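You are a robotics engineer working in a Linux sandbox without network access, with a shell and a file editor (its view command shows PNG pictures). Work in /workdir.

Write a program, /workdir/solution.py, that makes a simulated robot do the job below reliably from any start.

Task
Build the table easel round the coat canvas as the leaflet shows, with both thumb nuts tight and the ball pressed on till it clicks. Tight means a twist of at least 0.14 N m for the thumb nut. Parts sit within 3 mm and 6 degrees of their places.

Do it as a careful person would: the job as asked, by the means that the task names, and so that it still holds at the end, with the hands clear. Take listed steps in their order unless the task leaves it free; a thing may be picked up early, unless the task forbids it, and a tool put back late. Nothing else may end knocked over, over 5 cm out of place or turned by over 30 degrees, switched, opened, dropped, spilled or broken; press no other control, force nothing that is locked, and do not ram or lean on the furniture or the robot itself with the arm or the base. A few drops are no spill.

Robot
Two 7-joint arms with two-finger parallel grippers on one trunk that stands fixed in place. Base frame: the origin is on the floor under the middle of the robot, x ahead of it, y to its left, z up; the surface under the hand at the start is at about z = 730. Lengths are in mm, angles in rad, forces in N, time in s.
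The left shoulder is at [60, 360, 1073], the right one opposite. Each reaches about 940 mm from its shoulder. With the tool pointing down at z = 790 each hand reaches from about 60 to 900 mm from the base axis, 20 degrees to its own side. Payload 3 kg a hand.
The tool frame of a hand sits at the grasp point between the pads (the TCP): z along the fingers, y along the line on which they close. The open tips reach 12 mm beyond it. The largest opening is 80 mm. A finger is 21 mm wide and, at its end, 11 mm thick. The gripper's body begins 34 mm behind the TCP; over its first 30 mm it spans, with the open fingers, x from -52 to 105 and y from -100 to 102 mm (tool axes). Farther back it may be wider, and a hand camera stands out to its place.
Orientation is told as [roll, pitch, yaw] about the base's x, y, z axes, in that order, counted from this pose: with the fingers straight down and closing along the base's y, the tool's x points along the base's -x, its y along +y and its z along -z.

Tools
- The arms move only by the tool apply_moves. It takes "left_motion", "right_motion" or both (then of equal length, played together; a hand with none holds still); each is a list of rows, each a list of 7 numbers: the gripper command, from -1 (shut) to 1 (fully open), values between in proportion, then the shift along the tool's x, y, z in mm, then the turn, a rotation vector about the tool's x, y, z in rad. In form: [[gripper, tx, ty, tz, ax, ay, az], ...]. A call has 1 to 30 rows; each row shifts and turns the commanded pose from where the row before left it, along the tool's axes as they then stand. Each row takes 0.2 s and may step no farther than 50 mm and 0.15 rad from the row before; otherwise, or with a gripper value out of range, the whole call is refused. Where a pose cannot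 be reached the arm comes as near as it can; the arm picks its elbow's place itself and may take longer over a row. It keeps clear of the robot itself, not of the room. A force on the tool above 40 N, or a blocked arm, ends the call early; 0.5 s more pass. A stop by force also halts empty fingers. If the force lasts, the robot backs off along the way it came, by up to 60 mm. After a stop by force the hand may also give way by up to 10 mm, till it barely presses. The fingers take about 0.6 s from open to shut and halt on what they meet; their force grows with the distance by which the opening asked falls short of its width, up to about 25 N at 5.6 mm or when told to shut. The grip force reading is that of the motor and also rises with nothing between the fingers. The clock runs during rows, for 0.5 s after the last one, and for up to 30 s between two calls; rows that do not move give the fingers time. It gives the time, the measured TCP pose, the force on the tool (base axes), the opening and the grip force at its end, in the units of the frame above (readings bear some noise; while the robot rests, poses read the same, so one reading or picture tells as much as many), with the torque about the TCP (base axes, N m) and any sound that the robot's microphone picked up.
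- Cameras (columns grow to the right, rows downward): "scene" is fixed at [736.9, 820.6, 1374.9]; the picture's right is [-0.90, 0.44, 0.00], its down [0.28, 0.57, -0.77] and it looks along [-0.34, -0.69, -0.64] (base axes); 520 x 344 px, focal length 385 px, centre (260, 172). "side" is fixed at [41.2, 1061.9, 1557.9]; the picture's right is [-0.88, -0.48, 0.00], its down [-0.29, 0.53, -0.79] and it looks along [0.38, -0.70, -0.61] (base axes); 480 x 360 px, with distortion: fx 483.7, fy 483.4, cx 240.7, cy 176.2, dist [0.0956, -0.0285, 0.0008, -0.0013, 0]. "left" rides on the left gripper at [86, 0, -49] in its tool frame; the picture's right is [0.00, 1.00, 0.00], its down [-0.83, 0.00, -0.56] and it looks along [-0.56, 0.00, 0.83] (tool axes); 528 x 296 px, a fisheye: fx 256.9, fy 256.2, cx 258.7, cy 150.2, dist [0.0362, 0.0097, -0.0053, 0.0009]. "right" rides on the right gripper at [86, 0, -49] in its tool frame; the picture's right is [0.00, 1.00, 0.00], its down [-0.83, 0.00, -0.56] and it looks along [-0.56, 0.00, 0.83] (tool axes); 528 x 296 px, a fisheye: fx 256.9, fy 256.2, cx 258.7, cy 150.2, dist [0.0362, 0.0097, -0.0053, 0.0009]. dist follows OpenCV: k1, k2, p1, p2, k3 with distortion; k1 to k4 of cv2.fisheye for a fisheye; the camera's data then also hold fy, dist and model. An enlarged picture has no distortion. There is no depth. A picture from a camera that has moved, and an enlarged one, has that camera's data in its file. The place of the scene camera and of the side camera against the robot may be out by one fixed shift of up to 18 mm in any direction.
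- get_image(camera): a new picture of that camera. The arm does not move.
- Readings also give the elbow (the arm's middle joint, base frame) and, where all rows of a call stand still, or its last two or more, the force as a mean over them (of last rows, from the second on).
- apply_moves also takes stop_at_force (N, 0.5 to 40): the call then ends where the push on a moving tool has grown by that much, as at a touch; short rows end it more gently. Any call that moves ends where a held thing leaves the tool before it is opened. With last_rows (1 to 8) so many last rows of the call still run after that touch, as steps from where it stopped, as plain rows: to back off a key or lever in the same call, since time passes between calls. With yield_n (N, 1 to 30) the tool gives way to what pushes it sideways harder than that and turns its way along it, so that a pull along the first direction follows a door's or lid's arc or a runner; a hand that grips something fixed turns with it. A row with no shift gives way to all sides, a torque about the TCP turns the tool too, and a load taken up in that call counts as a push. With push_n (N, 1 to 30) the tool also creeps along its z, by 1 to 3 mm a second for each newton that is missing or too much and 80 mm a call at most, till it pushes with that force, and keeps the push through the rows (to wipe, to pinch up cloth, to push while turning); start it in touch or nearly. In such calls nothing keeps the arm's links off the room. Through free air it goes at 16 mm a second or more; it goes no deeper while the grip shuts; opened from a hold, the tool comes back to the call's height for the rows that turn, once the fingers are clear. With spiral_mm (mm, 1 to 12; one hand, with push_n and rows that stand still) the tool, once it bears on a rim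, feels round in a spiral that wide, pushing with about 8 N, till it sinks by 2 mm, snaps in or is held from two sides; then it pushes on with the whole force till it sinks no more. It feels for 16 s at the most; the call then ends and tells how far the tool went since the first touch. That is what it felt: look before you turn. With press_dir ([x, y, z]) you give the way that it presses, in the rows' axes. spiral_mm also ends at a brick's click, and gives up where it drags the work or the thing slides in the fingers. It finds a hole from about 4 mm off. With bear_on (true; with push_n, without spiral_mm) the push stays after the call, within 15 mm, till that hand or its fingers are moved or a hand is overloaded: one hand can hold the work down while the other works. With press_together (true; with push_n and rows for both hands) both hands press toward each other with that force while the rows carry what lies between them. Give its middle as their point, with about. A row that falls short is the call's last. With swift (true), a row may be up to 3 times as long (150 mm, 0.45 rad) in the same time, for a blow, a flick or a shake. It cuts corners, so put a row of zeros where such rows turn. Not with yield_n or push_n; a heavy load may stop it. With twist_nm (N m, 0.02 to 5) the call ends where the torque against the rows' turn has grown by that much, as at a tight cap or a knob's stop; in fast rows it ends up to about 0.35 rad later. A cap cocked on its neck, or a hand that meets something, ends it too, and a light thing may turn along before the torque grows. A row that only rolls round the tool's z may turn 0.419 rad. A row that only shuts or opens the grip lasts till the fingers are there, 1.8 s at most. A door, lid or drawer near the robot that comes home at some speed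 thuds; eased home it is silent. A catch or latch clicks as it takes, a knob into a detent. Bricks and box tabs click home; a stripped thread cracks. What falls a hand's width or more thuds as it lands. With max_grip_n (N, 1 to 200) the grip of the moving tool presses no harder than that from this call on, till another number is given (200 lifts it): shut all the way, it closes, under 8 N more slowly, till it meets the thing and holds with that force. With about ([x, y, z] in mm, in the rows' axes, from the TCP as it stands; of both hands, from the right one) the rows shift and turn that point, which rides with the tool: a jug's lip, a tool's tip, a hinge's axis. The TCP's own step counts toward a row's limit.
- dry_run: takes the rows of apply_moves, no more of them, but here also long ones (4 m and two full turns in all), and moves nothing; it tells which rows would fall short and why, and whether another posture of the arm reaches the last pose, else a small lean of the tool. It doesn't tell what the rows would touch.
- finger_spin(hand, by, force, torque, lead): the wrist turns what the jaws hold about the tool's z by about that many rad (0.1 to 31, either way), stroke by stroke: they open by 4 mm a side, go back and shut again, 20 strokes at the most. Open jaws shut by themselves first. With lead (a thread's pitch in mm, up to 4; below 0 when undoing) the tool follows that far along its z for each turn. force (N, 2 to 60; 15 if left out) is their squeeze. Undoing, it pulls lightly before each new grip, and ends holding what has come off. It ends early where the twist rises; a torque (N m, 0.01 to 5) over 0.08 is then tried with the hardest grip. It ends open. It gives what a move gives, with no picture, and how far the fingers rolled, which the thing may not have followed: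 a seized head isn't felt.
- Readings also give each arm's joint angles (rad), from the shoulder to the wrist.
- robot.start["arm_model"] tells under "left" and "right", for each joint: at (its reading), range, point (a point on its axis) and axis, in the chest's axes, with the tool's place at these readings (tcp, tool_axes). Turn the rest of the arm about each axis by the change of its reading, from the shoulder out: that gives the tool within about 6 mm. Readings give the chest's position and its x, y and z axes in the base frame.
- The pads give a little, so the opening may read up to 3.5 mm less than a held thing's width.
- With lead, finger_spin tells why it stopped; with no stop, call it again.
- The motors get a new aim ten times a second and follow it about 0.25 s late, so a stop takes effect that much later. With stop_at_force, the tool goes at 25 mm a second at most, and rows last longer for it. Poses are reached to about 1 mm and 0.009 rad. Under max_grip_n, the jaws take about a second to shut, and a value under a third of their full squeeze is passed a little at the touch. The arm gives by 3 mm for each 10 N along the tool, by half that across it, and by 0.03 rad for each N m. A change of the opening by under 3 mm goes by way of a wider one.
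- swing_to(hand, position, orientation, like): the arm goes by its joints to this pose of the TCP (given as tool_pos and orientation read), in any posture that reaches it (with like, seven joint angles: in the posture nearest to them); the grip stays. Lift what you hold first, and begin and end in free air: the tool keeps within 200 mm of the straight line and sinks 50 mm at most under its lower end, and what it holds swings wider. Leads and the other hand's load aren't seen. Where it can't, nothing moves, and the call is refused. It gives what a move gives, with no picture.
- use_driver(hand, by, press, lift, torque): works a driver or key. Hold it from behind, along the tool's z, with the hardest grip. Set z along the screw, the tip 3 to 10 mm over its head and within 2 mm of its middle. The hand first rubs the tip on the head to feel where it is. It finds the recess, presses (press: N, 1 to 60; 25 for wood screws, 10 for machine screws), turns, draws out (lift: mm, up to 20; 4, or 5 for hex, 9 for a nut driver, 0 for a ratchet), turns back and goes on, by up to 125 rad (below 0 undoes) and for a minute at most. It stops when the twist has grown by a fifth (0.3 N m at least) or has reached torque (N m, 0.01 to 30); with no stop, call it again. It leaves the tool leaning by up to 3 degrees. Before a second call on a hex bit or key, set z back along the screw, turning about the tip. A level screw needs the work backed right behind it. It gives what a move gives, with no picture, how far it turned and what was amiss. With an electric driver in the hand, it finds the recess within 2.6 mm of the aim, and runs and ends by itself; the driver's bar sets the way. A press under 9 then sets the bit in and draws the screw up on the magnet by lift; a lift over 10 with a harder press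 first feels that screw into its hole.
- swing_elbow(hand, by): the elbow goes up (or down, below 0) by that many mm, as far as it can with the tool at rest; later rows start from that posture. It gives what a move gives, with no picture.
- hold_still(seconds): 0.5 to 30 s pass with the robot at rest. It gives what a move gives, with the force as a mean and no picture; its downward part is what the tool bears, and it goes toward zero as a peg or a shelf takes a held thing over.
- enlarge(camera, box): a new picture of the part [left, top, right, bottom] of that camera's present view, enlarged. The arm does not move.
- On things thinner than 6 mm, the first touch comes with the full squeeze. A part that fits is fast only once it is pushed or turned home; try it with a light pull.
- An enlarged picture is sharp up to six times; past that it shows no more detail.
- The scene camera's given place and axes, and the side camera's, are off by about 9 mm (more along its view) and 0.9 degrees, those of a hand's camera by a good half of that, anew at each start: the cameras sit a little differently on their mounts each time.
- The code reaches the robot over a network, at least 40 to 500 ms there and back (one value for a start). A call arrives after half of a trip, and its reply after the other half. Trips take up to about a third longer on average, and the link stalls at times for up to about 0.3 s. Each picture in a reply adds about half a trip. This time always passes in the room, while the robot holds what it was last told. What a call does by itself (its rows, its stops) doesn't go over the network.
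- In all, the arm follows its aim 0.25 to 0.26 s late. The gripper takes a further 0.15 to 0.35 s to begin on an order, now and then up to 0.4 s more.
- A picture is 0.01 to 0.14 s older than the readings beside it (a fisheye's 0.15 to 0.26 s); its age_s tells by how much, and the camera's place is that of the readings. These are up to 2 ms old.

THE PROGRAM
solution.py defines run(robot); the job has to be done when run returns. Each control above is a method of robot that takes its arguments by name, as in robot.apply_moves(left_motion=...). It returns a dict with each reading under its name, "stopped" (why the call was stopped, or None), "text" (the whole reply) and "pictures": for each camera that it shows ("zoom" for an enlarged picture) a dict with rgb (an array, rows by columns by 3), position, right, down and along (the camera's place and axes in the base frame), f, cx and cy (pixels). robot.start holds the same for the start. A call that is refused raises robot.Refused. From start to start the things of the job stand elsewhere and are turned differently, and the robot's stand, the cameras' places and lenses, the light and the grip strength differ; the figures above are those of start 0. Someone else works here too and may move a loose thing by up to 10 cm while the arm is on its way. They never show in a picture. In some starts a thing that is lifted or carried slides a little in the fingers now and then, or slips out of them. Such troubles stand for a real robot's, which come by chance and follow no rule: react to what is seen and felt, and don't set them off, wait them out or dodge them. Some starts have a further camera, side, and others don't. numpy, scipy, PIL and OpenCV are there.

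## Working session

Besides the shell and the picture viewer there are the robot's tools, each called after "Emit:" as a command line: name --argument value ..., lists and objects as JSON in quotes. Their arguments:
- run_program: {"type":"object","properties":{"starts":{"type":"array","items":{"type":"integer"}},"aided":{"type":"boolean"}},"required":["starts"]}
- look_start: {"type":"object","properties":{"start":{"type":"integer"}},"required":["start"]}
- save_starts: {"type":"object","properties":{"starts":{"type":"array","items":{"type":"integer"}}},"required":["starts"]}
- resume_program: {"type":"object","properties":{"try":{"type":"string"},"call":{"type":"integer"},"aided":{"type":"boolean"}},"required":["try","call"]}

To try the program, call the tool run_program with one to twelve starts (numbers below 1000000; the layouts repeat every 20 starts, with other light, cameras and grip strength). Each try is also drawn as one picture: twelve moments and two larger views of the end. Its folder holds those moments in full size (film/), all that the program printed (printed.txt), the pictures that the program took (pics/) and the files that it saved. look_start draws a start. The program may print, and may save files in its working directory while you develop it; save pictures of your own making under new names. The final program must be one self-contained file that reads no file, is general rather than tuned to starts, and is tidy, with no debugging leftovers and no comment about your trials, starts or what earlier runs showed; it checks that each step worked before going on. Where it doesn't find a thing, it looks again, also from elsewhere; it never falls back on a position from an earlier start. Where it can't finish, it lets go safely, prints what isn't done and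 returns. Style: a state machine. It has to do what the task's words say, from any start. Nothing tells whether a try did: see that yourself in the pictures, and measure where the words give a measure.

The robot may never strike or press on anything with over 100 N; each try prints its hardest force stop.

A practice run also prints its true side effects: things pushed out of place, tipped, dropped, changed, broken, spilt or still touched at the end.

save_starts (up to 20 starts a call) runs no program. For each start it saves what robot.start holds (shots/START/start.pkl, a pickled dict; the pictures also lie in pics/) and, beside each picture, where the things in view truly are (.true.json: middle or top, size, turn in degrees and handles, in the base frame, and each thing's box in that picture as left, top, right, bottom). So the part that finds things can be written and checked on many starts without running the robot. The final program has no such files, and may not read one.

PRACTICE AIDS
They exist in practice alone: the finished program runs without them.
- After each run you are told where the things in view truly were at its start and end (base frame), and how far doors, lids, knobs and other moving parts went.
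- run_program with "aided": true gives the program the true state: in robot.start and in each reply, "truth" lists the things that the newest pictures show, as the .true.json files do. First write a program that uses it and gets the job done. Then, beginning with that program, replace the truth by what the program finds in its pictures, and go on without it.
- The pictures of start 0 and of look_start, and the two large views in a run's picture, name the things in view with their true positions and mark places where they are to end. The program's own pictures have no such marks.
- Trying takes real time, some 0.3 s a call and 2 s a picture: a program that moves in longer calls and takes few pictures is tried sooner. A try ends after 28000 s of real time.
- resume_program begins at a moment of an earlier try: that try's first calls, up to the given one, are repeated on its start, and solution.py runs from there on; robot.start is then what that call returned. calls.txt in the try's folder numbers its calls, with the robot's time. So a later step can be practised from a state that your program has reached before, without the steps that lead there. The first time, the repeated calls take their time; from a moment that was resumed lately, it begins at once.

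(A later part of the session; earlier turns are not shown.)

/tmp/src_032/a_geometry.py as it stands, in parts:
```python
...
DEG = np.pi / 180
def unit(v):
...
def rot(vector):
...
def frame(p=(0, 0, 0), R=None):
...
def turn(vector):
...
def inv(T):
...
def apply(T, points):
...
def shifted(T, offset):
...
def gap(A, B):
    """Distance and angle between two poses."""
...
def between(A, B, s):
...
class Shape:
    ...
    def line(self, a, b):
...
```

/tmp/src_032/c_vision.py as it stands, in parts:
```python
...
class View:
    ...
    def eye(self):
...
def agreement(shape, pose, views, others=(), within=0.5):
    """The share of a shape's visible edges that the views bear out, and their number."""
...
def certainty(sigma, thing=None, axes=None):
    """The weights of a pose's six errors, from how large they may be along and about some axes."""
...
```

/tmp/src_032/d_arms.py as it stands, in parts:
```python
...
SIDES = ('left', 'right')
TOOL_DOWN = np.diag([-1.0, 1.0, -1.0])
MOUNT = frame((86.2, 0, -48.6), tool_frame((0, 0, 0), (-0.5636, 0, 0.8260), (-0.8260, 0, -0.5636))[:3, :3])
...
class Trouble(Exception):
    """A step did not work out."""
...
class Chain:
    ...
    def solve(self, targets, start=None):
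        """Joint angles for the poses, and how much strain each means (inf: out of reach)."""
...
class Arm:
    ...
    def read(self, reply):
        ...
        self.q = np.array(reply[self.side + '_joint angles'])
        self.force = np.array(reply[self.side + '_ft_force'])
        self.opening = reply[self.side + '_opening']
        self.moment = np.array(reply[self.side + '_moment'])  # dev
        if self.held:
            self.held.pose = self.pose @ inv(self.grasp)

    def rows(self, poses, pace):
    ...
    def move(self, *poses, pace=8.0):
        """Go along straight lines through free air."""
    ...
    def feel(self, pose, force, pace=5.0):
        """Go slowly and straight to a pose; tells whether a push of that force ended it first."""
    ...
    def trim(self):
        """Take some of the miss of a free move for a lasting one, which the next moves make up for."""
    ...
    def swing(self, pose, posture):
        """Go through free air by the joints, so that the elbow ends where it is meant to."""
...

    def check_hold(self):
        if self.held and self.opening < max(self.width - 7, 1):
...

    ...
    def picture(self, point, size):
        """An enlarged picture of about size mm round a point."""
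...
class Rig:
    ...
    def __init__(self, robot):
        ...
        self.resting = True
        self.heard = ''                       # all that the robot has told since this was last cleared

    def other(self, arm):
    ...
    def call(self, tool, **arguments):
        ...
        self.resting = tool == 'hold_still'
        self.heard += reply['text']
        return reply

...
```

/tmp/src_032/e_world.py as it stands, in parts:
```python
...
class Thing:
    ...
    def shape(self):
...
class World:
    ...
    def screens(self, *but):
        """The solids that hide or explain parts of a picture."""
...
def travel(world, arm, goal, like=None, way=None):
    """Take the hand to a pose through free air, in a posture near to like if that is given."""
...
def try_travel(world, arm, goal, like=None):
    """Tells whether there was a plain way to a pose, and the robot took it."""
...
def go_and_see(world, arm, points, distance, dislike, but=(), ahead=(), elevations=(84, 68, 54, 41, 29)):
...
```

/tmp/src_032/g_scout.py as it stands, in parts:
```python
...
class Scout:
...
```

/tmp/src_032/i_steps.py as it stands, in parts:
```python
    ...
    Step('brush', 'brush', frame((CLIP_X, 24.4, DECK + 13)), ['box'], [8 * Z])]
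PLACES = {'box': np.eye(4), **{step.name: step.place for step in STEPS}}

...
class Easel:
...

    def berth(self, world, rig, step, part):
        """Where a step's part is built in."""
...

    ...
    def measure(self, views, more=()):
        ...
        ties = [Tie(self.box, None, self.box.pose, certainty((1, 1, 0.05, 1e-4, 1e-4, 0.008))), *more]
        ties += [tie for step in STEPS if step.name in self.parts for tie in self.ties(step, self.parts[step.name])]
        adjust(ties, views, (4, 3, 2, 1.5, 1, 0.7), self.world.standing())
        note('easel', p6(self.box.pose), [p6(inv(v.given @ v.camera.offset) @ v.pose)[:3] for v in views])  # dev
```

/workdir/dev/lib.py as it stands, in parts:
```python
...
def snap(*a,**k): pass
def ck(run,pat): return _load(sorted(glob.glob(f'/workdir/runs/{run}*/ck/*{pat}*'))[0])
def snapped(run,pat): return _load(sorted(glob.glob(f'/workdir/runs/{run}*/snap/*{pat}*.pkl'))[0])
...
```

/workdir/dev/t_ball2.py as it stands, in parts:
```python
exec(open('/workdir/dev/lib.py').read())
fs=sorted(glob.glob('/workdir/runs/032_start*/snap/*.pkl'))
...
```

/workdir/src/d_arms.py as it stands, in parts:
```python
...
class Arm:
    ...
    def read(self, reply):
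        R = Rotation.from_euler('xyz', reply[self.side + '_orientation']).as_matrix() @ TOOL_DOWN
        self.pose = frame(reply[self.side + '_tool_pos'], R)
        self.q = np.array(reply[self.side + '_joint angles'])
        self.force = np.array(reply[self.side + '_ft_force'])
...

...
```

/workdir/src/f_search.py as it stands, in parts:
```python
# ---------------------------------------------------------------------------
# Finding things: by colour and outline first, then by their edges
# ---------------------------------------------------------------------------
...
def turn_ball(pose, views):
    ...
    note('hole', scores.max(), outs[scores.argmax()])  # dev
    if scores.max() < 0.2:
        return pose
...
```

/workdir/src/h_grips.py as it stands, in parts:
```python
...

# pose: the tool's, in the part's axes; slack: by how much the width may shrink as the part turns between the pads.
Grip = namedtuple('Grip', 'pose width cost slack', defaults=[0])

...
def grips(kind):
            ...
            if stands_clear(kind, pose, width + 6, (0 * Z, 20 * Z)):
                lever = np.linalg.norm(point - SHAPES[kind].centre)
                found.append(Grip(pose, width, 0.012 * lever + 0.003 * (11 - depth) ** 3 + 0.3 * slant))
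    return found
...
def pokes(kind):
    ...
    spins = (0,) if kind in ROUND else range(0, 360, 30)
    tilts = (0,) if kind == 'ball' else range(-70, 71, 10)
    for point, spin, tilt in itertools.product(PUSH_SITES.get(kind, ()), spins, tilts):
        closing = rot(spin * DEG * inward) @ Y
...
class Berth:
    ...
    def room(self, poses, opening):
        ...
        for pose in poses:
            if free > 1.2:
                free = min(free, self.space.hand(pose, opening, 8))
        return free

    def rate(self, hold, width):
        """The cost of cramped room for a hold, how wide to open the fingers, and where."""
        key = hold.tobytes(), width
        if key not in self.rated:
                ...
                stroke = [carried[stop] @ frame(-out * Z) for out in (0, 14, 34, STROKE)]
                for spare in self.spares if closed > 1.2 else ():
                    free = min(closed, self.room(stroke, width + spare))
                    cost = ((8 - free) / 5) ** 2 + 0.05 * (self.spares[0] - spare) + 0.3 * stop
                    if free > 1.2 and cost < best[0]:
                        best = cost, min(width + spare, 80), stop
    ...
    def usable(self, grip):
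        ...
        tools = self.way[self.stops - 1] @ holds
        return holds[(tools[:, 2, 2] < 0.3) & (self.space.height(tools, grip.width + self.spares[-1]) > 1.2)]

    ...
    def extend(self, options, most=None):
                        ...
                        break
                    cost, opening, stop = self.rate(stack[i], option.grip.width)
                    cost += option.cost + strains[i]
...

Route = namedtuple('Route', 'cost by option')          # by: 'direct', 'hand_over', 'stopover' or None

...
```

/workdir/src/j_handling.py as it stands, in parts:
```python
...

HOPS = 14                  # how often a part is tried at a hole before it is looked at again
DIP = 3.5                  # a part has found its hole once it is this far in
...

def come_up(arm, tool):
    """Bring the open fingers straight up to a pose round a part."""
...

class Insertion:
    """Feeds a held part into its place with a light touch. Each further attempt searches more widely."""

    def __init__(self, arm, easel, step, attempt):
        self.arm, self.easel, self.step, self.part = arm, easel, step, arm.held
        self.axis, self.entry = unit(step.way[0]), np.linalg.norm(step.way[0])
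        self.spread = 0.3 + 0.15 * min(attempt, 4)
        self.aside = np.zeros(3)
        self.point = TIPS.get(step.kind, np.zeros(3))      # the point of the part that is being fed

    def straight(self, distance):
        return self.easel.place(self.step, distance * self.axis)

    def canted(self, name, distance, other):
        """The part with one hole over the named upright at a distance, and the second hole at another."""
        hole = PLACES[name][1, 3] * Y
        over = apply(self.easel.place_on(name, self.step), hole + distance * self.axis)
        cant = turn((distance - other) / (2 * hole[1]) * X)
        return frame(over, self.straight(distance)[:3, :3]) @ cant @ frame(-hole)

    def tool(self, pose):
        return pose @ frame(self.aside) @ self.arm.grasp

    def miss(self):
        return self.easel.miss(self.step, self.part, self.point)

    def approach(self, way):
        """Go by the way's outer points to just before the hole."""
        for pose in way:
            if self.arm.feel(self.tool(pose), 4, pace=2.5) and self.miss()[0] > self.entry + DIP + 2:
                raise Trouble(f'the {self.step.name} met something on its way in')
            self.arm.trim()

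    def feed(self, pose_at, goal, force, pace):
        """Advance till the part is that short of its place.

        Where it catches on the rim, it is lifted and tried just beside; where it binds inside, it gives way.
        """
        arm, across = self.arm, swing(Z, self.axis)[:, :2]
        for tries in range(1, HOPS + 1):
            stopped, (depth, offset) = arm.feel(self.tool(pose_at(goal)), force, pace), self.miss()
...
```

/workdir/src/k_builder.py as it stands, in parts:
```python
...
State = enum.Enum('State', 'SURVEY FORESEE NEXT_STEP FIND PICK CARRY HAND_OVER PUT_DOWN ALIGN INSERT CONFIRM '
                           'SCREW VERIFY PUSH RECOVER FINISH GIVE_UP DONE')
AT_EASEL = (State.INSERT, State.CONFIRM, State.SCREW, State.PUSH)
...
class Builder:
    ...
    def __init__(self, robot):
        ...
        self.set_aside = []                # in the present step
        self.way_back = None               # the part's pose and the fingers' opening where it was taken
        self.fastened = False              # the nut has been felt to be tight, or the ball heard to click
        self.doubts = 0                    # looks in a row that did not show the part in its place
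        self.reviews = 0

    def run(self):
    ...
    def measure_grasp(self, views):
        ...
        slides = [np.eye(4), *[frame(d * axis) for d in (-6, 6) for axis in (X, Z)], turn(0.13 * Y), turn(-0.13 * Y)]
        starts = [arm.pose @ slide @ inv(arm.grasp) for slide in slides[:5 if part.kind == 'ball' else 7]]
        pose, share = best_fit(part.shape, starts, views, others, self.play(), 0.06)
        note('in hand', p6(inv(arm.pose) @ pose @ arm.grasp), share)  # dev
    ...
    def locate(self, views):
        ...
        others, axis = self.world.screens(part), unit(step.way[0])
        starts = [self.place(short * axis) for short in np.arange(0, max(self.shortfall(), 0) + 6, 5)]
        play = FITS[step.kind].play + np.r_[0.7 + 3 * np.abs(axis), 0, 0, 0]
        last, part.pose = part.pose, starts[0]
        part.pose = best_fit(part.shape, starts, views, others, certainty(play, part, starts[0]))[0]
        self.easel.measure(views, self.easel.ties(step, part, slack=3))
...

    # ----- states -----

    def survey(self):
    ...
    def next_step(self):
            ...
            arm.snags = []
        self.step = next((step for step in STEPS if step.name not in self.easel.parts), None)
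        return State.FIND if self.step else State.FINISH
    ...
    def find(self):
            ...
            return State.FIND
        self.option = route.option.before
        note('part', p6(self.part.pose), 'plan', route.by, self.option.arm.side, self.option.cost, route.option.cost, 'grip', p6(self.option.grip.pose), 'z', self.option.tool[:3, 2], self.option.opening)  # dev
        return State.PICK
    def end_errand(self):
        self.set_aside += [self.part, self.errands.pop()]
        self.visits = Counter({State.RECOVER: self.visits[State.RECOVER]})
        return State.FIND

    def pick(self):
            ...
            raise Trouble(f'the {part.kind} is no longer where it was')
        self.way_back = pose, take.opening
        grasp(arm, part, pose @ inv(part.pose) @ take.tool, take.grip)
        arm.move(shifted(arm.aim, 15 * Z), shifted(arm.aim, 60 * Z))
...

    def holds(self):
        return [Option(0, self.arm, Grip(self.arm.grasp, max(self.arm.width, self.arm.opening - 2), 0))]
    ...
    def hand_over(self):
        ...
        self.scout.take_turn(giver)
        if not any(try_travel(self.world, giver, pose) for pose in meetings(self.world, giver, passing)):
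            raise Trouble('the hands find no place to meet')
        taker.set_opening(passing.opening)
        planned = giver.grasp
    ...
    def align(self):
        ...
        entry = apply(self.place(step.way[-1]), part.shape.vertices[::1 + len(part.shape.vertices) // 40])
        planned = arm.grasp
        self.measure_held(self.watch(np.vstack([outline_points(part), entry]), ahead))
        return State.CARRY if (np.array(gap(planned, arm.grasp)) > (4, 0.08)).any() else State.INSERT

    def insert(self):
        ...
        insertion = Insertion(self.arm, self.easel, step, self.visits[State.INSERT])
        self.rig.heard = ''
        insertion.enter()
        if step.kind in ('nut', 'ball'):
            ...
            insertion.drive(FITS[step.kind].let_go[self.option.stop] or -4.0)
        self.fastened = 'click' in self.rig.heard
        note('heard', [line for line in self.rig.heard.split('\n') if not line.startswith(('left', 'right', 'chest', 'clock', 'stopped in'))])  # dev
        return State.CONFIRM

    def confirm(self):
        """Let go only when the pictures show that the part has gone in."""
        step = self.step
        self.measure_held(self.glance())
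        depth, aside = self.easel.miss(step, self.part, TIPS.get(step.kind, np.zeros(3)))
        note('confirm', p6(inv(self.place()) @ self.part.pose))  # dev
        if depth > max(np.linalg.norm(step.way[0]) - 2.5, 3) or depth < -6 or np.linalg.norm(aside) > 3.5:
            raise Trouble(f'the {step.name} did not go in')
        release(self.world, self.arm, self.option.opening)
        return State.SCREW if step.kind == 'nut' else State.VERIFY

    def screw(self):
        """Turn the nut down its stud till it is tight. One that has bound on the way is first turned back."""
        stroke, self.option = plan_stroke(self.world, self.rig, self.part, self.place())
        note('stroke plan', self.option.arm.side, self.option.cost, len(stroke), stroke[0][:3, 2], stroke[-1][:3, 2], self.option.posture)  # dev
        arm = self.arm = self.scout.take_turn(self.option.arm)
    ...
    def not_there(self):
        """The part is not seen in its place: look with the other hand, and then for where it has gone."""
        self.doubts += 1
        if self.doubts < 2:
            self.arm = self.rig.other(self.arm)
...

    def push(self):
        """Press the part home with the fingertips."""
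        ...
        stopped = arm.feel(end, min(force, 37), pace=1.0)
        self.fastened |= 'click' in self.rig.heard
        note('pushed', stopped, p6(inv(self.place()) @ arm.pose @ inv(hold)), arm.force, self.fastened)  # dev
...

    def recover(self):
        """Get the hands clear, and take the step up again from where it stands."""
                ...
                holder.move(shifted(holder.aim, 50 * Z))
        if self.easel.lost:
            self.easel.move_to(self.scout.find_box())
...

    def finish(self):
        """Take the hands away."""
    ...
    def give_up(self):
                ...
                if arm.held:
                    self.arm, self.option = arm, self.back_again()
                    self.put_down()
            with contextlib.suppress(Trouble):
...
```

```bash
cd /workdir; cat > /tmp/e2.py <<'EOF'
exec(open('/workdir/dev/ed.py').read())
sub('f_search.py','scores.max() < 0.2:','scores.max() < 0.5:')
# ---- arms
sub('d_arms.py','''        self.force = np.array(reply[self.side + '_ft_force'])
        self.opening = reply[self.side + '_opening']
        self.moment = np.array(reply[self.side + '_moment'])  # dev
''','''        self.force, self.moment = np.array(reply[self.side + '_ft_force']), np.array(reply[self.side + '_moment'])
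        self.opening = reply[self.side + '_opening']
''')
sub('d_arms.py','''    def check_hold(self):''','''    def ease(self, pose):
        """Make a very small move by the joints, which ends truer than one by rows."""
        try:
            self.swing(pose, self.q)
        except Refusal:
            self.move(pose, pace=2)

    def check_hold(self):''')
# ---- insertion
cut('j_handling.py','HOPS = 14','def come_up','''HOPS = 16                  # how often a part is tried at a hole before it is looked at again
DIP = 3.5                  # a part has found its hole once it is this far in
CANT = 7.0                 # how much higher the second hole of the ledge or the rail is held than the first
GIVE = 0.15                # of the arm, mm for each N across the tool
NOISE = np.repeat([0.85, 0.035], 3)                    # of a change in the force and the torque
FULL_GRIP = 200.0
TIPS = {'drawer': 118.5 * X}                           # the end that goes in first, if not the origin
SHARP = ('ledge', 'clamp')                             # no chamfer leads these onto their posts


''')
cut('j_handling.py','class Insertion:','''# ---------------------------------------------------------------------------
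# Turning a thumb nut''','''class Insertion:
    """Feeds a held part into its place with a light touch. Each further attempt searches more widely."""

    def __init__(self, arm, easel, step, attempt):
        self.arm, self.easel, self.step, self.part = arm, easel, step, arm.held
        self.axis, self.entry = unit(step.way[0]), np.linalg.norm(step.way[0])
        self.across = swing(Z, self.axis)[:, :2]
        self.spread = 0.3 + 0.1 * min(attempt, 4)
        self.aside = np.zeros(3)                           # from where the pictures put the hole
        self.point = TIPS.get(step.kind, np.zeros(3))      # the point of the part that is being fed
        self.pivot = None                                  # the hole that is on its upright already
        self.sag = np.eye(4)                               # the steady miss of the arm's smallest moves
        self.unloaded = None                               # force and torque just before the hole

    def straight(self, distance):
        return self.easel.place(self.step, distance * self.axis)

    def canted(self, name, distance, other):
        """The part with one hole over the named upright at a distance, and the second hole at another."""
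        hole = PLACES[name][1, 3] * Y
        over = apply(self.easel.place_on(name, self.step), hole + distance * self.axis)
        cant = turn((distance - other) / (2 * hole[1]) * X)
        return frame(over, self.straight(distance)[:3, :3]) @ cant @ frame(-hole)

    def tool(self, pose):
        yaw = 0 if self.pivot is None else self.aside[0] / (self.pivot - self.point)[1]
        return pose @ frame(self.point + self.aside, rot(yaw * Z)) @ frame(-self.point) @ self.arm.grasp

    def miss(self):
        return self.easel.miss(self.step, self.part, self.point)

    def load(self):
        return np.r_[self.arm.force, self.arm.moment]

    def bearing(self):
        """How surely the point that is being fed bears on something, in units of the readings' noise."""
        back, lever = self.straight(0)[:3, :3] @ self.axis, apply(self.part.pose, self.point) - self.arm.pose[:3, 3]
        return unit(np.r_[back, np.cross(lever / 1000, back)] / NOISE) @ ((self.load() - self.unloaded) / NOISE)

    def approach(self, way):
        """Go by the way's outer points to just before the hole."""
        for pose in way:
            if self.arm.feel(self.tool(pose), 4, pace=2.5) and self.miss()[0] > self.entry + DIP + 2:
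                raise Trouble(f'the {self.step.name} met something on its way in')
            self.arm.trim()
        self.unloaded = self.load()

    def dip(self, pose_at, rim):
        """Ease the part just past the level of the rim; tells whether it met nothing, and else lifts it again."""
        arm, above = self.arm, self.tool(pose_at(rim + 1.5))
        arm.ease(above @ inv(self.sag))
        self.sag, self.unloaded = between(self.sag, inv(arm.aim) @ arm.pose, 0.6), self.load()
        arm.ease(self.tool(pose_at(rim - 2)) @ inv(self.sag))
        note('  dip', self.bearing(), self.miss(), 'aside', self.aside, 'load', self.load() - self.unloaded, 'sag', p6(self.sag))  # dev
        if self.bearing() < 3.2:
            return True
        arm.ease(above @ inv(self.sag))
        return False

    def find_hole(self, pose_at):
        """Try the part at one spot after another, in a widening spiral, till it goes a little way in."""
        arm, rim, middle = self.arm, self.entry, self.aside
        for hop in range(HOPS):
            self.aside = middle + self.spread * np.sqrt(hop) * self.across @ (np.cos(2.4 * hop), np.sin(2.4 * hop))
            if (hop or self.step.kind in SHARP) and not self.dip(pose_at, rim):
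                continue
            stopped = arm.feel(self.tool(pose_at(self.entry - DIP)), FITS[self.step.kind].seek, 0.5)
            note('  caught' if stopped else '  entered', hop, self.miss(), self.bearing())  # dev
            if self.pivot is not None and self.bearing() > 5:
                raise Trouble(f'the {self.step.name} has caught on the second upright')
            if not stopped or self.miss()[0] < self.entry - 1.7:
                return
            rim = self.miss()[0]
            arm.ease(self.tool(pose_at(rim + 1.5)))
        raise Trouble(f'the {self.step.name} does not find its way in')

    def enter(self):
        """Find the way into the hole, or onto one upright and then the other."""
        step, before = self.step, self.entry + DIP
        way = [self.easel.place(step, offset) for offset in step.way[:0:-1]]
        if len(step.on) == 1:
            self.approach([*way, self.straight(before)])
            self.find_hole(self.straight)
            self.aside = 0.7 * self.miss()[1]
            return
        near, far = sorted(step.on, key=lambda name: abs(PLACES[name][1, 3] - self.arm.grasp[1, 3]))
        for name, pose_at in ((near, lambda distance: self.canted(near, distance, distance + CANT)),
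                              (far, lambda distance: self.canted(far, distance, self.entry - DIP))):
            self.point = PLACES[name][1, 3] * Y
            self.approach([*way * (name == near), pose_at(before)])
            self.find_hole(pose_at)
            self.pivot, self.aside = self.point, self.aside / 2
        self.pivot, self.point = None, np.zeros(3)

    def feed(self, goal, pace):
        """Advance till the part is that short of its place; where it binds, it gives way and is tried again."""
        arm, kind = self.arm, self.step.kind
        for _ in range(HOPS // 2):
            stopped, depth = arm.feel(self.tool(self.straight(goal)), FITS[kind].push, pace), self.miss()[0]
            push = self.straight(0)[:3, :3].T @ arm.force
            note('  bound' if stopped else '  fed', self.miss(), 'aside', self.aside, 'F', push, 'M', arm.moment)  # dev
            if not stopped or depth < max(goal, 0) + 1.8:
                return
            self.aside = self.aside + GIVE * self.across @ self.across.T @ push - 0.4 * X * (kind == 'clamp')
            arm.move(self.tool(self.straight(depth + 1.5)), pace=2)
        raise Trouble(f'the {self.step.name} binds on its way in')

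    def drive(self, goal):
        """Go on from just inside the hole; slowly at the end."""
        if self.step.kind == 'clamp':                      # draw the loose mast forward, so the lip clears the canvas
            self.easel.parts['mast'].pose = self.easel.parts['head rail'].pose @ inv(PLACES['head rail']) \\
                @ PLACES['mast'] @ frame(MAST_DEPTH / 2 * Z, rot(-DEG * Y)) @ frame(-MAST_DEPTH / 2 * Z)
        for short, pace in ((max(goal, 4), 3 if self.entry > 25 else 1.2), (goal, 0.7)):
            if self.miss()[0] > short + 2.5:
                self.feed(short, pace)

    def press(self):
        """Go on till the part bears with its whole push, wherever that is."""
        self.arm.feel(self.tool(self.straight(-14)), FITS[self.step.kind].push, pace=0.7)
        note('  pressed', self.miss(), self.straight(0)[:3, :3].T @ self.arm.force)  # dev


''')
# ---- grips
sub('h_grips.py','''# pose: the tool's, in the part's axes; slack: by how much the width may shrink as the part turns between the pads.
Grip = namedtuple('Grip', 'pose width cost slack', defaults=[0])''','''# pose: the tool's, in the part's axes; slack: by how much the width may shrink as the part turns between the pads;
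# margin: the least room that the hand is to have, which may be less once the grip has been taken.
Grip = namedtuple('Grip', 'pose width cost slack margin', defaults=[0, 1.2])''')
sub('h_grips.py','''                lever = np.linalg.norm(point - SHAPES[kind].centre)
                found.append(Grip(pose, width, 0.012 * lever + 0.003''','''                lever = np.linalg.norm(point - SHAPES[kind].centre) * (3 if kind == 'ledge' else 1)
                found.append(Grip(pose, width, 0.012 * lever + 0.003''')
sub('h_grips.py','''    tilts = (0,) if kind == 'ball' else range(-70, 71, 10)
    for point, spin, tilt in itertools.product(PUSH_SITES.get(kind, ()), spins, tilts):''','''    for point, spin, tilt in itertools.product(PUSH_SITES.get(kind, ()), spins, range(-70, 71, 10)):''')
sub('h_grips.py','''            if free > 1.2:
                free = min(free, self.space.hand''','''            if free > 0:
                free = min(free, self.space.hand''')
sub('h_grips.py','''    def rate(self, hold, width):
        """The cost of cramped room for a hold, how wide to open the fingers, and where."""
        key = hold.tobytes(), width''','''    def rate(self, hold, width, margin=1.2):
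        """The cost of cramped room for a hold, how wide to open the fingers, and where."""
        key = hold.tobytes(), width, margin''')
sub('h_grips.py','if closed > 1.2 else','if closed > margin else')
sub('h_grips.py','if free > 1.2 and cost','if free > margin and cost')
sub('h_grips.py','grip.width + self.spares[-1]) > 1.2)]','grip.width + self.spares[-1]) > grip.margin)]')
sub('h_grips.py','self.rate(stack[i], option.grip.width)','self.rate(stack[i], option.grip.width, option.grip.margin)')
sub('h_grips.py','''Route = namedtuple(''','''def plan_drop(world, rig, part, hold):
    """A way to lay a held part down however it then comes to lie, for want of a better one."""
    spots = list(free_spots(world, [hold.arm], part))
    for lift in (0, 5, 10, 15):
        found = []
        for spot, lean, yaw in itertools.product(spots, (0, 0.6, -0.6), np.arange(6) * np.pi / 3):
            pose = resting(part.kind, hold.grip.pose[:3, :3] @ rot(lean * Y) @ -Z, yaw, spot + lift * Z)
            found += [put._replace(cost=put.cost + 0.1 * apply(pose, part.shape.centre)[2])
                      for put in table_berth(world, rig, part, pose).extend([hold])]
        if found:
            return cheapest_first(found)[0]
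    raise Trouble(f'there is nowhere to put the {part.kind} down')


Route = namedtuple(''')
# ---- easel
sub('i_steps.py','''        ties += [tie for step in STEPS if step.name in self.parts for tie in self.ties(step, self.parts[step.name])]
''','''        tied = [None, *(tie.thing for tie in more)]
        ties += [tie for step in STEPS if self.parts.get(step.name) not in tied
                 for tie in self.ties(step, self.parts[step.name])]
''')
open('/workdir/src/i_steps.py','a').write('''
    def doubtful(self, views, least):
        """The names of the built parts of whose edges the views bear out less than that share."""
        seen = {name: agreement(part.shape, part.pose, views, self.world.screens(part), 0.7)
                for name, part in self.parts.items() if part is not self.box}
        note('shares', ' '.join(f'{name[:7]}:{share:.2f}/{count}' for name, (share, count) in seen.items() if count > 20 and share < 0.7))  # dev
        return [name for name, (share, count) in seen.items() if count >= 40 and share < least]

    def carries_others(self, name):
        return any(name in step.on for step in STEPS if step.name in self.parts)
''')
# ---- builder
f='k_builder.py'
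sub(f,"'SCREW VERIFY PUSH RECOVER FINISH GIVE_UP DONE'","'SCREW VERIFY PUSH RECOVER REVIEW FINISH GIVE_UP DONE'")
sub(f,'''        self.way_back = None               # the part's pose and the fingers' opening where it was taken
''','')
sub(f,'''        self.doubts = 0                    # looks in a row that did not show the part in its place
        self.reviews = 0
''','''        self.misses = 0                    # looks in a row that did not show the part in its place
        self.doubted = []                  # the steps done that are to be checked again
        self.doubts = Counter()            # how often each has been
        self.reviewed = False
''')
sub(f,'''        starts = [arm.pose @ slide @ inv(arm.grasp) for slide in slides[:5 if part.kind == 'ball' else 7]]
''','''        starts = [arm.pose @ slide @ inv(arm.grasp) for slide in slides]
        if part.kind == 'ball':
            starts = [turn_ball(pose, views) for pose in starts[:5]]
''')
sub(f,'''        starts = [self.place(short * axis) for short in np.arange(0, max(self.shortfall(), 0) + 6, 5)]
''','''        short, entry = max(self.shortfall(), 0), min(np.linalg.norm(step.way[0]), 20)
        shorts = sorted(np.arange(0, max(short, entry) + 6, 5), key=lambda distance: abs(distance - short))
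        starts = [self.place(distance * axis) for distance in shorts]
''')
sub(f,"certainty(play, part, starts[0]))[0]","certainty(play, part, starts[0]), 0.02)[0]")
sub(f,'''    # ----- states -----
''','''    def doubt(self, views, least):
        """Take note of built parts that the views do not bear out; tells whether there are any."""
        self.doubted = [name for name in self.easel.doubtful(views, least) if self.doubts[name] < 2]
        self.doubts.update(self.doubted)
        return bool(self.doubted)

    # ----- states -----
''')
cut(f,"        self.step = next((step for step in STEPS if step.name not in","    def berth",'''        self.step = next((step for step in STEPS if step.name in self.doubted or step.name not in self.easel.parts), None)
        if not self.step:
            return State.FINISH if self.reviewed else State.REVIEW
        if self.step.name not in self.doubted:
            self.reviewed = False
            return State.FIND
        self.doubted.remove(self.step.name)
        self.part, self.fastened = self.easel.parts[self.step.name], True
        return State.VERIFY

''')
sub(f,'''        self.visits = Counter({State.RECOVER: self.visits[State.RECOVER]})
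        return State.FIND''','''        self.visits = Counter({State.RECOVER: self.visits[State.RECOVER]})
        return State.NEXT_STEP if self.doubted else State.FIND''')
sub(f,"        self.way_back = pose, take.opening\n","")
cut(f,"    def holds(self):","        self.option = route.option\n",'''    def hold(self):
        """The present grip, as an option to go on from."""
        return Option(0, self.arm, Grip(self.arm.grasp, max(self.arm.width, self.arm.opening - 2), 0, margin=0.2))

    def carry(self):
        """Take the part to where it waits at the easel, or else see to a change of the grip."""
        arm, berth = self.arm, self.berth(self.world)
        route = plan_route(self.world, self.rig, self.part, [self.hold()], berth)
        if not route.by:
            self.option = plan_drop(self.world, self.rig, self.part, self.hold())
            note('drop', p6(self.option.tool))  # dev
            return State.PUT_DOWN
''')
sub(f,'''        if not any(try_travel(self.world, giver, pose) for pose in meetings(self.world, giver, passing)):
            raise Trouble('the hands find no place to meet')
''','''        places = list(itertools.islice(meetings(self.world, giver, passing), 12))
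        if not places:
            raise Trouble('the hands find no place to meet')
        if not any(try_travel(self.world, giver, pose) for pose in places):
            travel(self.world, giver, places[0])
''')
sub(f,'''        planned = arm.grasp
        self.measure_held(self.watch(np.vstack([outline_points(part), entry]), ahead))
''','''        planned, views = arm.grasp, self.watch(np.vstack([outline_points(part), entry]), ahead)
        self.measure_held(views)
        if self.doubt(views, 0.4):
            self.errands.append(part)
            return State.CARRY
''')
sub(f,"        self.fastened = 'click' in self.rig.heard\n","        self.fastened = step.kind == 'ball' and self.rig.clicked\n")
sub(f,"        self.rig.heard = ''\n","        self.rig.clicked = False\n",0)
sub(f,"        note('heard', [line for line in self.rig.heard.split('\\n') if not line.startswith(('left', 'right', 'chest', 'clock', 'stopped in'))])  # dev\n","        note('clicked', self.rig.clicked)  # dev\n")
sub(f,"self.fastened |= 'click' in self.rig.heard","self.fastened |= self.rig.clicked")
sub('d_arms.py',"        self.heard = ''                       # all that the robot has told since this was last cleared","        self.clicked = False                  # a click has been heard since this was last cleared")
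sub('d_arms.py',"        self.heard += reply['text']\n","        self.clicked |= any(line.startswith('heard') and ('click' in line or 'snap' in line)\n                            for line in reply['text'].splitlines())\n")
cut(f,"    def confirm(self):","    def screw(self):",'''    def confirm(self):
        """Let go only when the part is seen, or the ball heard, to have gone in."""
        step, arm, views = self.step, self.arm, self.glance()
        if not self.locate(views):
            self.measure_held(views)
        depth, aside = self.easel.miss(step, self.part, TIPS.get(step.kind, np.zeros(3)))
        note('confirm', p6(inv(self.place()) @ self.part.pose), 'slid', p6(inv(arm.pose) @ self.part.pose @ arm.grasp))  # dev
        arm.grasp = inv(self.part.pose) @ arm.pose
        gone_in = -6 < depth < max(np.linalg.norm(step.way[0]) - 2.5, 3) and np.linalg.norm(aside) < 3.5
        if not (gone_in or self.fastened):
            raise Trouble(f'the {step.name} did not go in')
        release(self.world, arm, self.option.opening)
        return State.SCREW if step.kind == 'nut' else State.VERIFY

''')
sub(f,"        self.doubts = 0\n        again","        self.misses = 0\n        again")
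cut(f,"        self.doubts += 1\n","    def push(self):",'''        self.misses += 1
        if self.misses < 2:
            self.arm = self.rig.other(self.arm)
            return State.VERIFY
        print(f'The {self.step.name} is not in its place.')
        self.misses, self.fastened = 0, False
        self.easel.parts.pop(self.step.name, None)
        if self.easel.carries_others(self.step.name):
            return State.GIVE_UP
        self.scout.look_for(self.part)
        return State.FIND

''')
cut(f,"    def recover(self):","        if self.easel.lost:",'''    def draw_out(self):
        """Straighten the held part, and take it out the way it came."""
        step, arm, axis = self.step, self.arm, unit(self.step.way[0])
        offsets = offsets_in(step)
        near = np.argmin([gap(self.place(offset), self.part.pose)[0] for offset in offsets])
        offsets = offsets[near + 1:] or offsets[-1:]
        if len(step.on) > 1:
            self.measure_grasp(self.glance())
            depth = max(self.easel.miss(step, self.part, y * Y)[0] for y in SIDE_Y.values())
            offsets = [depth * axis, *(offset for offset in offsets if offset @ axis > depth)]
        arm.move(*[self.place(offset) @ arm.grasp for offset in offsets], pace=2.5)

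    def recover(self):
        """Get the hands clear, and take the step up again from where it stands."""
        world, part = self.world, self.part
        for arm in self.rig.arms:
            if not arm.held:
                get_clear(world, arm)
        if self.failed in (State.SURVEY, State.FORESEE, State.REVIEW, State.FINISH):
            return self.failed
        holder = next((arm for arm in self.rig.arms if arm.held), None)
        if holder:
            self.arm = holder
            if self.failed in AT_EASEL:
                self.draw_out()
            elif world.lift(part.shape, part.pose) < 30:
                holder.move(shifted(holder.aim, 50 * Z))
''')
sub(f,'''    def finish(self):''','''    def review(self):
        """Look the finished easel over from several sides."""
        points, views = np.vstack([outline_points(part) for part in self.easel.parts.values()]), []
        middle = (points.min(0) + points.max(0)) / 2
        for arm, azimuth in itertools.product(self.rig.arms[::-1], (15, 85)):
            wish = direction(azimuth * arm.outward[1], 30)
            if go_and_see(self.world, self.scout.take_turn(arm), points, 330,
                          lambda directions: 3 * np.linalg.norm(directions - wish, axis=1), self.easel.parts.values()):
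                views.append(arm.picture(middle, 340))
        if not views:
            raise Trouble('the easel cannot be seen')
        self.easel.follow_box(views)
        self.easel.measure(views)
        snap('review', views, [(t.shape, t.pose) for t in self.easel.parts.values()], self.world.screens())  # dev
        note('final', *[f'{step.name}: {p6(inv(self.easel.place(step)) @ self.easel.parts[step.name].pose)}' for step in STEPS])  # dev
        self.doubt(views, 0.55)
        self.reviewed = True
        return State.NEXT_STEP

    def finish(self):''')
sub(f,'''                    self.arm, self.option = arm, self.back_again()
''','''                    self.arm = arm
                    self.option = plan_drop(self.world, self.rig, arm.held, self.hold())
''')
EOF
python3 /tmp/e2.py && python3 build.py dev && grep -n "way_back\|back_again\|holds()\|heard" src/*.py dev/t_*.py | cut -c1-140
```

```text
3221 lines
src/d_arms.py:284:        self.clicked = False                  # a click has been heard since this was last cleared
src/d_arms.py:297:        self.clicked |= any(line.startswith('heard') and ('click' in line or 'snap' in line)
src/k_builder.py:24:        self.fastened = False              # the nut has been felt to be tight, or the ball heard to click
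src/k_builder.py:312:        """Let go only when the part is seen, or the ball heard, to have gone in."""
```

```bash
cd /workdir; cat > /tmp/e3.py <<'EOF'
exec(open('/workdir/dev/ed.py').read())
cut('j_handling.py',"        if self.step.kind == 'clamp':   ","        for short, pace in",'''        if self.step.kind == 'clamp':                      # draw the loose mast forward, so the lip clears the canvas
            self.easel.parts['mast'].pose = self.easel.place(NAMED['mast']) @ turn(-DEG * Y)
''')
sub('i_steps.py',"PLACES = {","NAMED = {step.name: step for step in STEPS}\nPLACES = {")
f='k_builder.py'
sub(f,'''        self.doubted = []                  # the steps done that are to be checked again
        self.doubts = Counter()            # how often each has been''','''        self.doubted = None                # the name of a step done that is to be checked again
        self.doubts = Counter()            # how often each has been''')
cut(f,"    def doubt(self, views","    # ----- states",'''    def doubt(self, views, least):
        """Take note of a built part that the views do not bear out; tells whether there is one."""
        self.doubted = next((name for name in self.easel.doubtful(views, least) if self.doubts[name] < 2), None)
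        return bool(self.doubted)

''')
cut(f,"        self.step = next((step for step in STEPS if step.name in self.doubted","    def berth",'''        if self.doubted:
            self.step, self.part, self.fastened = NAMED[self.doubted], self.easel.parts[self.doubted], True
            self.doubts[self.doubted] += 1
            self.doubted = None
            return State.VERIFY
        self.step = next((step for step in STEPS if step.name not in self.easel.parts), None)
        return State.FIND if self.step else State.REVIEW

''')
sub(f,"        self.reviewed = False\n","")
sub(f,'''        self.doubt(views, 0.55)
        self.reviewed = True
        return State.NEXT_STEP
''','''        return State.NEXT_STEP if self.doubt(views, 0.55) else State.FINISH
''')
EOF
python3 /tmp/e3.py; cat > dev/fake.py <<'EOF'
exec(open('/workdir/dev/lib.py').read())
class Fake:
    class Refused(Exception): pass
    def __init__(s): s.n=0
    def bind(s,b,pic):
        s.b=b; s.pic=pic; s.st={a.side:dict(T=a.pose.copy(),q=a.q.copy(),o=a.opening) for a in b.rig.arms}
    def reply(s):
        r={'stopped':None,'text':'clock: 1'}; s.n+=1
        for k,v in s.st.items():
            r.update({k+'_tool_pos':v['T'][:3,3],k+'_orientation':Rotation.from_matrix(v['T'][:3,:3]@TOOL_DOWN).as_euler('xyz'),k+'_joint angles':v['q'],k+'_ft_force':np.random.normal(0,.6,3),k+'_moment':np.random.normal(0,.025,3),k+'_opening':v['o']})
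        return r
    def arm(s,k): return s.b.rig.arms[SIDES.index(k)]
    def apply_moves(s,**k):
        for side in SIDES:
            for row in k.get(side+'_motion',()):
                v=s.st[side]; v['T']=v['T']@frame(row[1:4],rot(row[4:])); v['q']=s.arm(side).chain.solve(v['T'],v['q'])[0][0]
                if row[0]>-1: v['o']=40*(row[0]+1)
        return s.reply()
    def swing_to(s,hand,position,orientation,like):
        s.st[hand].update(T=frame(position,Rotation.from_euler('xyz',orientation).as_matrix()@TOOL_DOWN),q=np.array(like)); return s.reply()
    def hold_still(s,seconds): return s.reply()
    def enlarge(s,camera,box):
        C=s.st[camera]['T']@MOUNT
        return {'pictures':{'zoom':dict(rgb=s.pic,position=C[:3,3],right=C[:3,0],down=C[:3,1],along=C[:3,2],f=600,cx=264,cy=264)}}
def fake(run,pat):
    r=Fake(); b=_load(sorted(glob.glob(f'/workdir/runs/{run}*/ck/*{pat}*'))[0],r); r.bind(b,np.random.randint(100,110,(528,528,3)).astype(np.uint8))
    for k,v in dict(misses=0,doubted=None).items(): vars(b).setdefault(k,v)
    if not isinstance(b.doubts,Counter): b.doubts=Counter()
    b.rig.clicked=False
    for a in b.rig.arms: a.moment=np.zeros(3)
    return b
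EOF
cat > /tmp/t1.py <<'EOF'
exec(open('/workdir/dev/fake.py').read())
for pat in ('ledge_INSERT','clamp_INSERT','right_peg_INSERT'):
    b=fake('032_start38',pat); print(pat,b.insert())
b=fake('032_start38','ledge_INSERT'); Insertion(b.arm,b.easel,b.step,1).enter(); b.draw_out(); print(b.shortfall())
for pat in ('brush_ALIGN','ball_ALIGN','right_peg_ALIGN','drawer_ALIGN'):
    b=fake('032_start38',pat); t=time.time(); o=plan_drop(b.world,b.rig,b.part,b.hold()); P=o.tool@inv(b.arm.grasp); print(pat,time.time()-t,p6(o.tool),b.world.lift(b.part.shape,P))
b=fake('032_start38','ball_VERIFY')
way=[b.place(s*Z) for s in (0,12)]
print([(o.arm.side,round(o.cost,2),o.tool[:3,2]) for o in Berth(b.world,b.rig,b.part,way,(0,)).extend(fresh_options(b.rig.arms,pokes('ball')))[:3]])
b=fake('032_start38','FINISH')
try: print(b.review())
except Trouble as e: print(e)
EOF
OPENBLAS_NUM_THREADS=1 python3 /tmp/t1.py 2>&1 | cut -c1-200; python3 -m pyflakes --version
```

```text
  dip 1.470546214056274 (np.float64(93.84112402196723), array([ 0.05, -0.04,  0.  ])) aside [0. 0. 0.] load [ 0.33 -0.05  1.04 -0.01 -0.05  0.  ] sag [0. 0. 0. 0. 0. 0.]
  entered 0 (np.float64(92.34112421207708), array([ 0.05, -0.04,  0.  ])) -0.842440687460136
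  dip 1.0952944359822734 (np.float64(94.05885216359101), array([-0.05,  0.04,  0.  ])) aside [0. 0. 0.] load [ 0.48  0.27  1.74 -0.02 -0.05 -0.05] sag [0. 0. 0. 0. 0. 0.]
  entered 0 (np.float64(92.55885235370101), array([-0.05,  0.04,  0.  ])) 1.074346082494026
  fed (np.float64(57.99999264908138), array([-0., -0.,  0.])) aside [0. 0. 0.] F [ 0.6  -0.25 -0.17] M [ 0.04 -0.06  0.  ]
clicked False
ledge_INSERT State.CONFIRM
  dip 0.4409120922728524 (np.float64(25.000000000000227), array([0., 0., 0.])) aside [0. 0. 0.] load [ 0.46 -0.41 -0.03 -0.03 -0.04 -0.03] sag [ 0.  0.  0.  0.  0. -0.]
  entered 0 (np.float64(23.500000000000227), array([ 0., -0.,  0.])) 0.5012660486730715
  fed (np.float64(4.0), array([ 0., -0.,  0.])) aside [ 0. -0.  0.] F [0.83 0.13 0.77] M [-0.02  0.04  0.02]
  fed (np.float64(-3.9999999999997726), array([-0., -0.,  0.])) aside [ 0. -0.  0.] F [0.22 0.57 0.51] M [-0.01 -0.01 -0.02]
clicked False
clamp_INSERT State.CONFIRM
  entered 0 (np.float64(14.012665314658136), array([-0.02,  0.  ,  0.  ])) -1.6318324560595452
  fed (np.float64(8.012684589064577), array([-0.04,  0.01,  0.  ])) aside [-0.02  0.    0.  ] F [ 0.77  0.42 -1.07] M [-0.01 -0.04  0.02]
clicked False
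right_peg_INSERT State.CONFIRM
  dip -2.1423607594093954 (np.float64(93.84112402196723), array([ 0.05, -0.04,  0.  ])) aside [0. 0. 0.] load [ 0.27  1.08 -1.41  0.06  0.    0.03] sag [0. 0. 0. 0. 0. 0.]
  entered 0 (np.float64(92.34112421207708), array([ 0.05, -0.04,  0.  ])) 0.08580006311258015
  dip -0.9861270295544206 (np.float64(94.05885216359101), array([-0.05,  0.04,  0.  ])) aside [0. 0. 0.] load [ 0.44  1.29 -0.46 -0.02  0.04  0.03] sag [0. 0. 0. 0. 0. 0.]
  entered 0 (np.float64(92.55885235370101), array([-0.05,  0.04,  0.  ])) -0.1345558327893792
in hand [-0.17 -0.02 -0.54  0.    0.29 -0.01] 0.1304199974989398
139.9499822627405
brush_ALIGN 3.6987156867980957 [ 634.84 -387.34  751.83  -41.03 -175.26   -0.  ] 0.0
ball_ALIGN 4.255630016326904 [ 643.98 -331.08  746.61   23.49  178.46    0.  ] 0.0
right_peg_ALIGN 4.92088770866394 [ 399.84  211.74  757.11  -19.03 -144.56   -5.89] 0.020158282694410445
drawer_ALIGN 2.822389841079712 [ 656.4  -392.42  753.23   -0.   -145.62   -0.  ] -1.1368683772161603e-13
[('left', np.float64(0.0), array([-0.19, -0.  , -0.98])), ('right', np.float64(0.01), array([-0.19, -0.  , -0.98])), ('left', np.float64(0.09), array([-0.28,  0.15, -0.95]))]
box [ 0.12  0.22 -0.   -0.   -0.    0.08] 0.09973426568992125 1684
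the box is no longer where it was
python3.13: No module named pyflakes
```

```bash
cd /workdir; python3 build.py dev most=10 cap=3600 real=4800
```

```text
3215 lines
```

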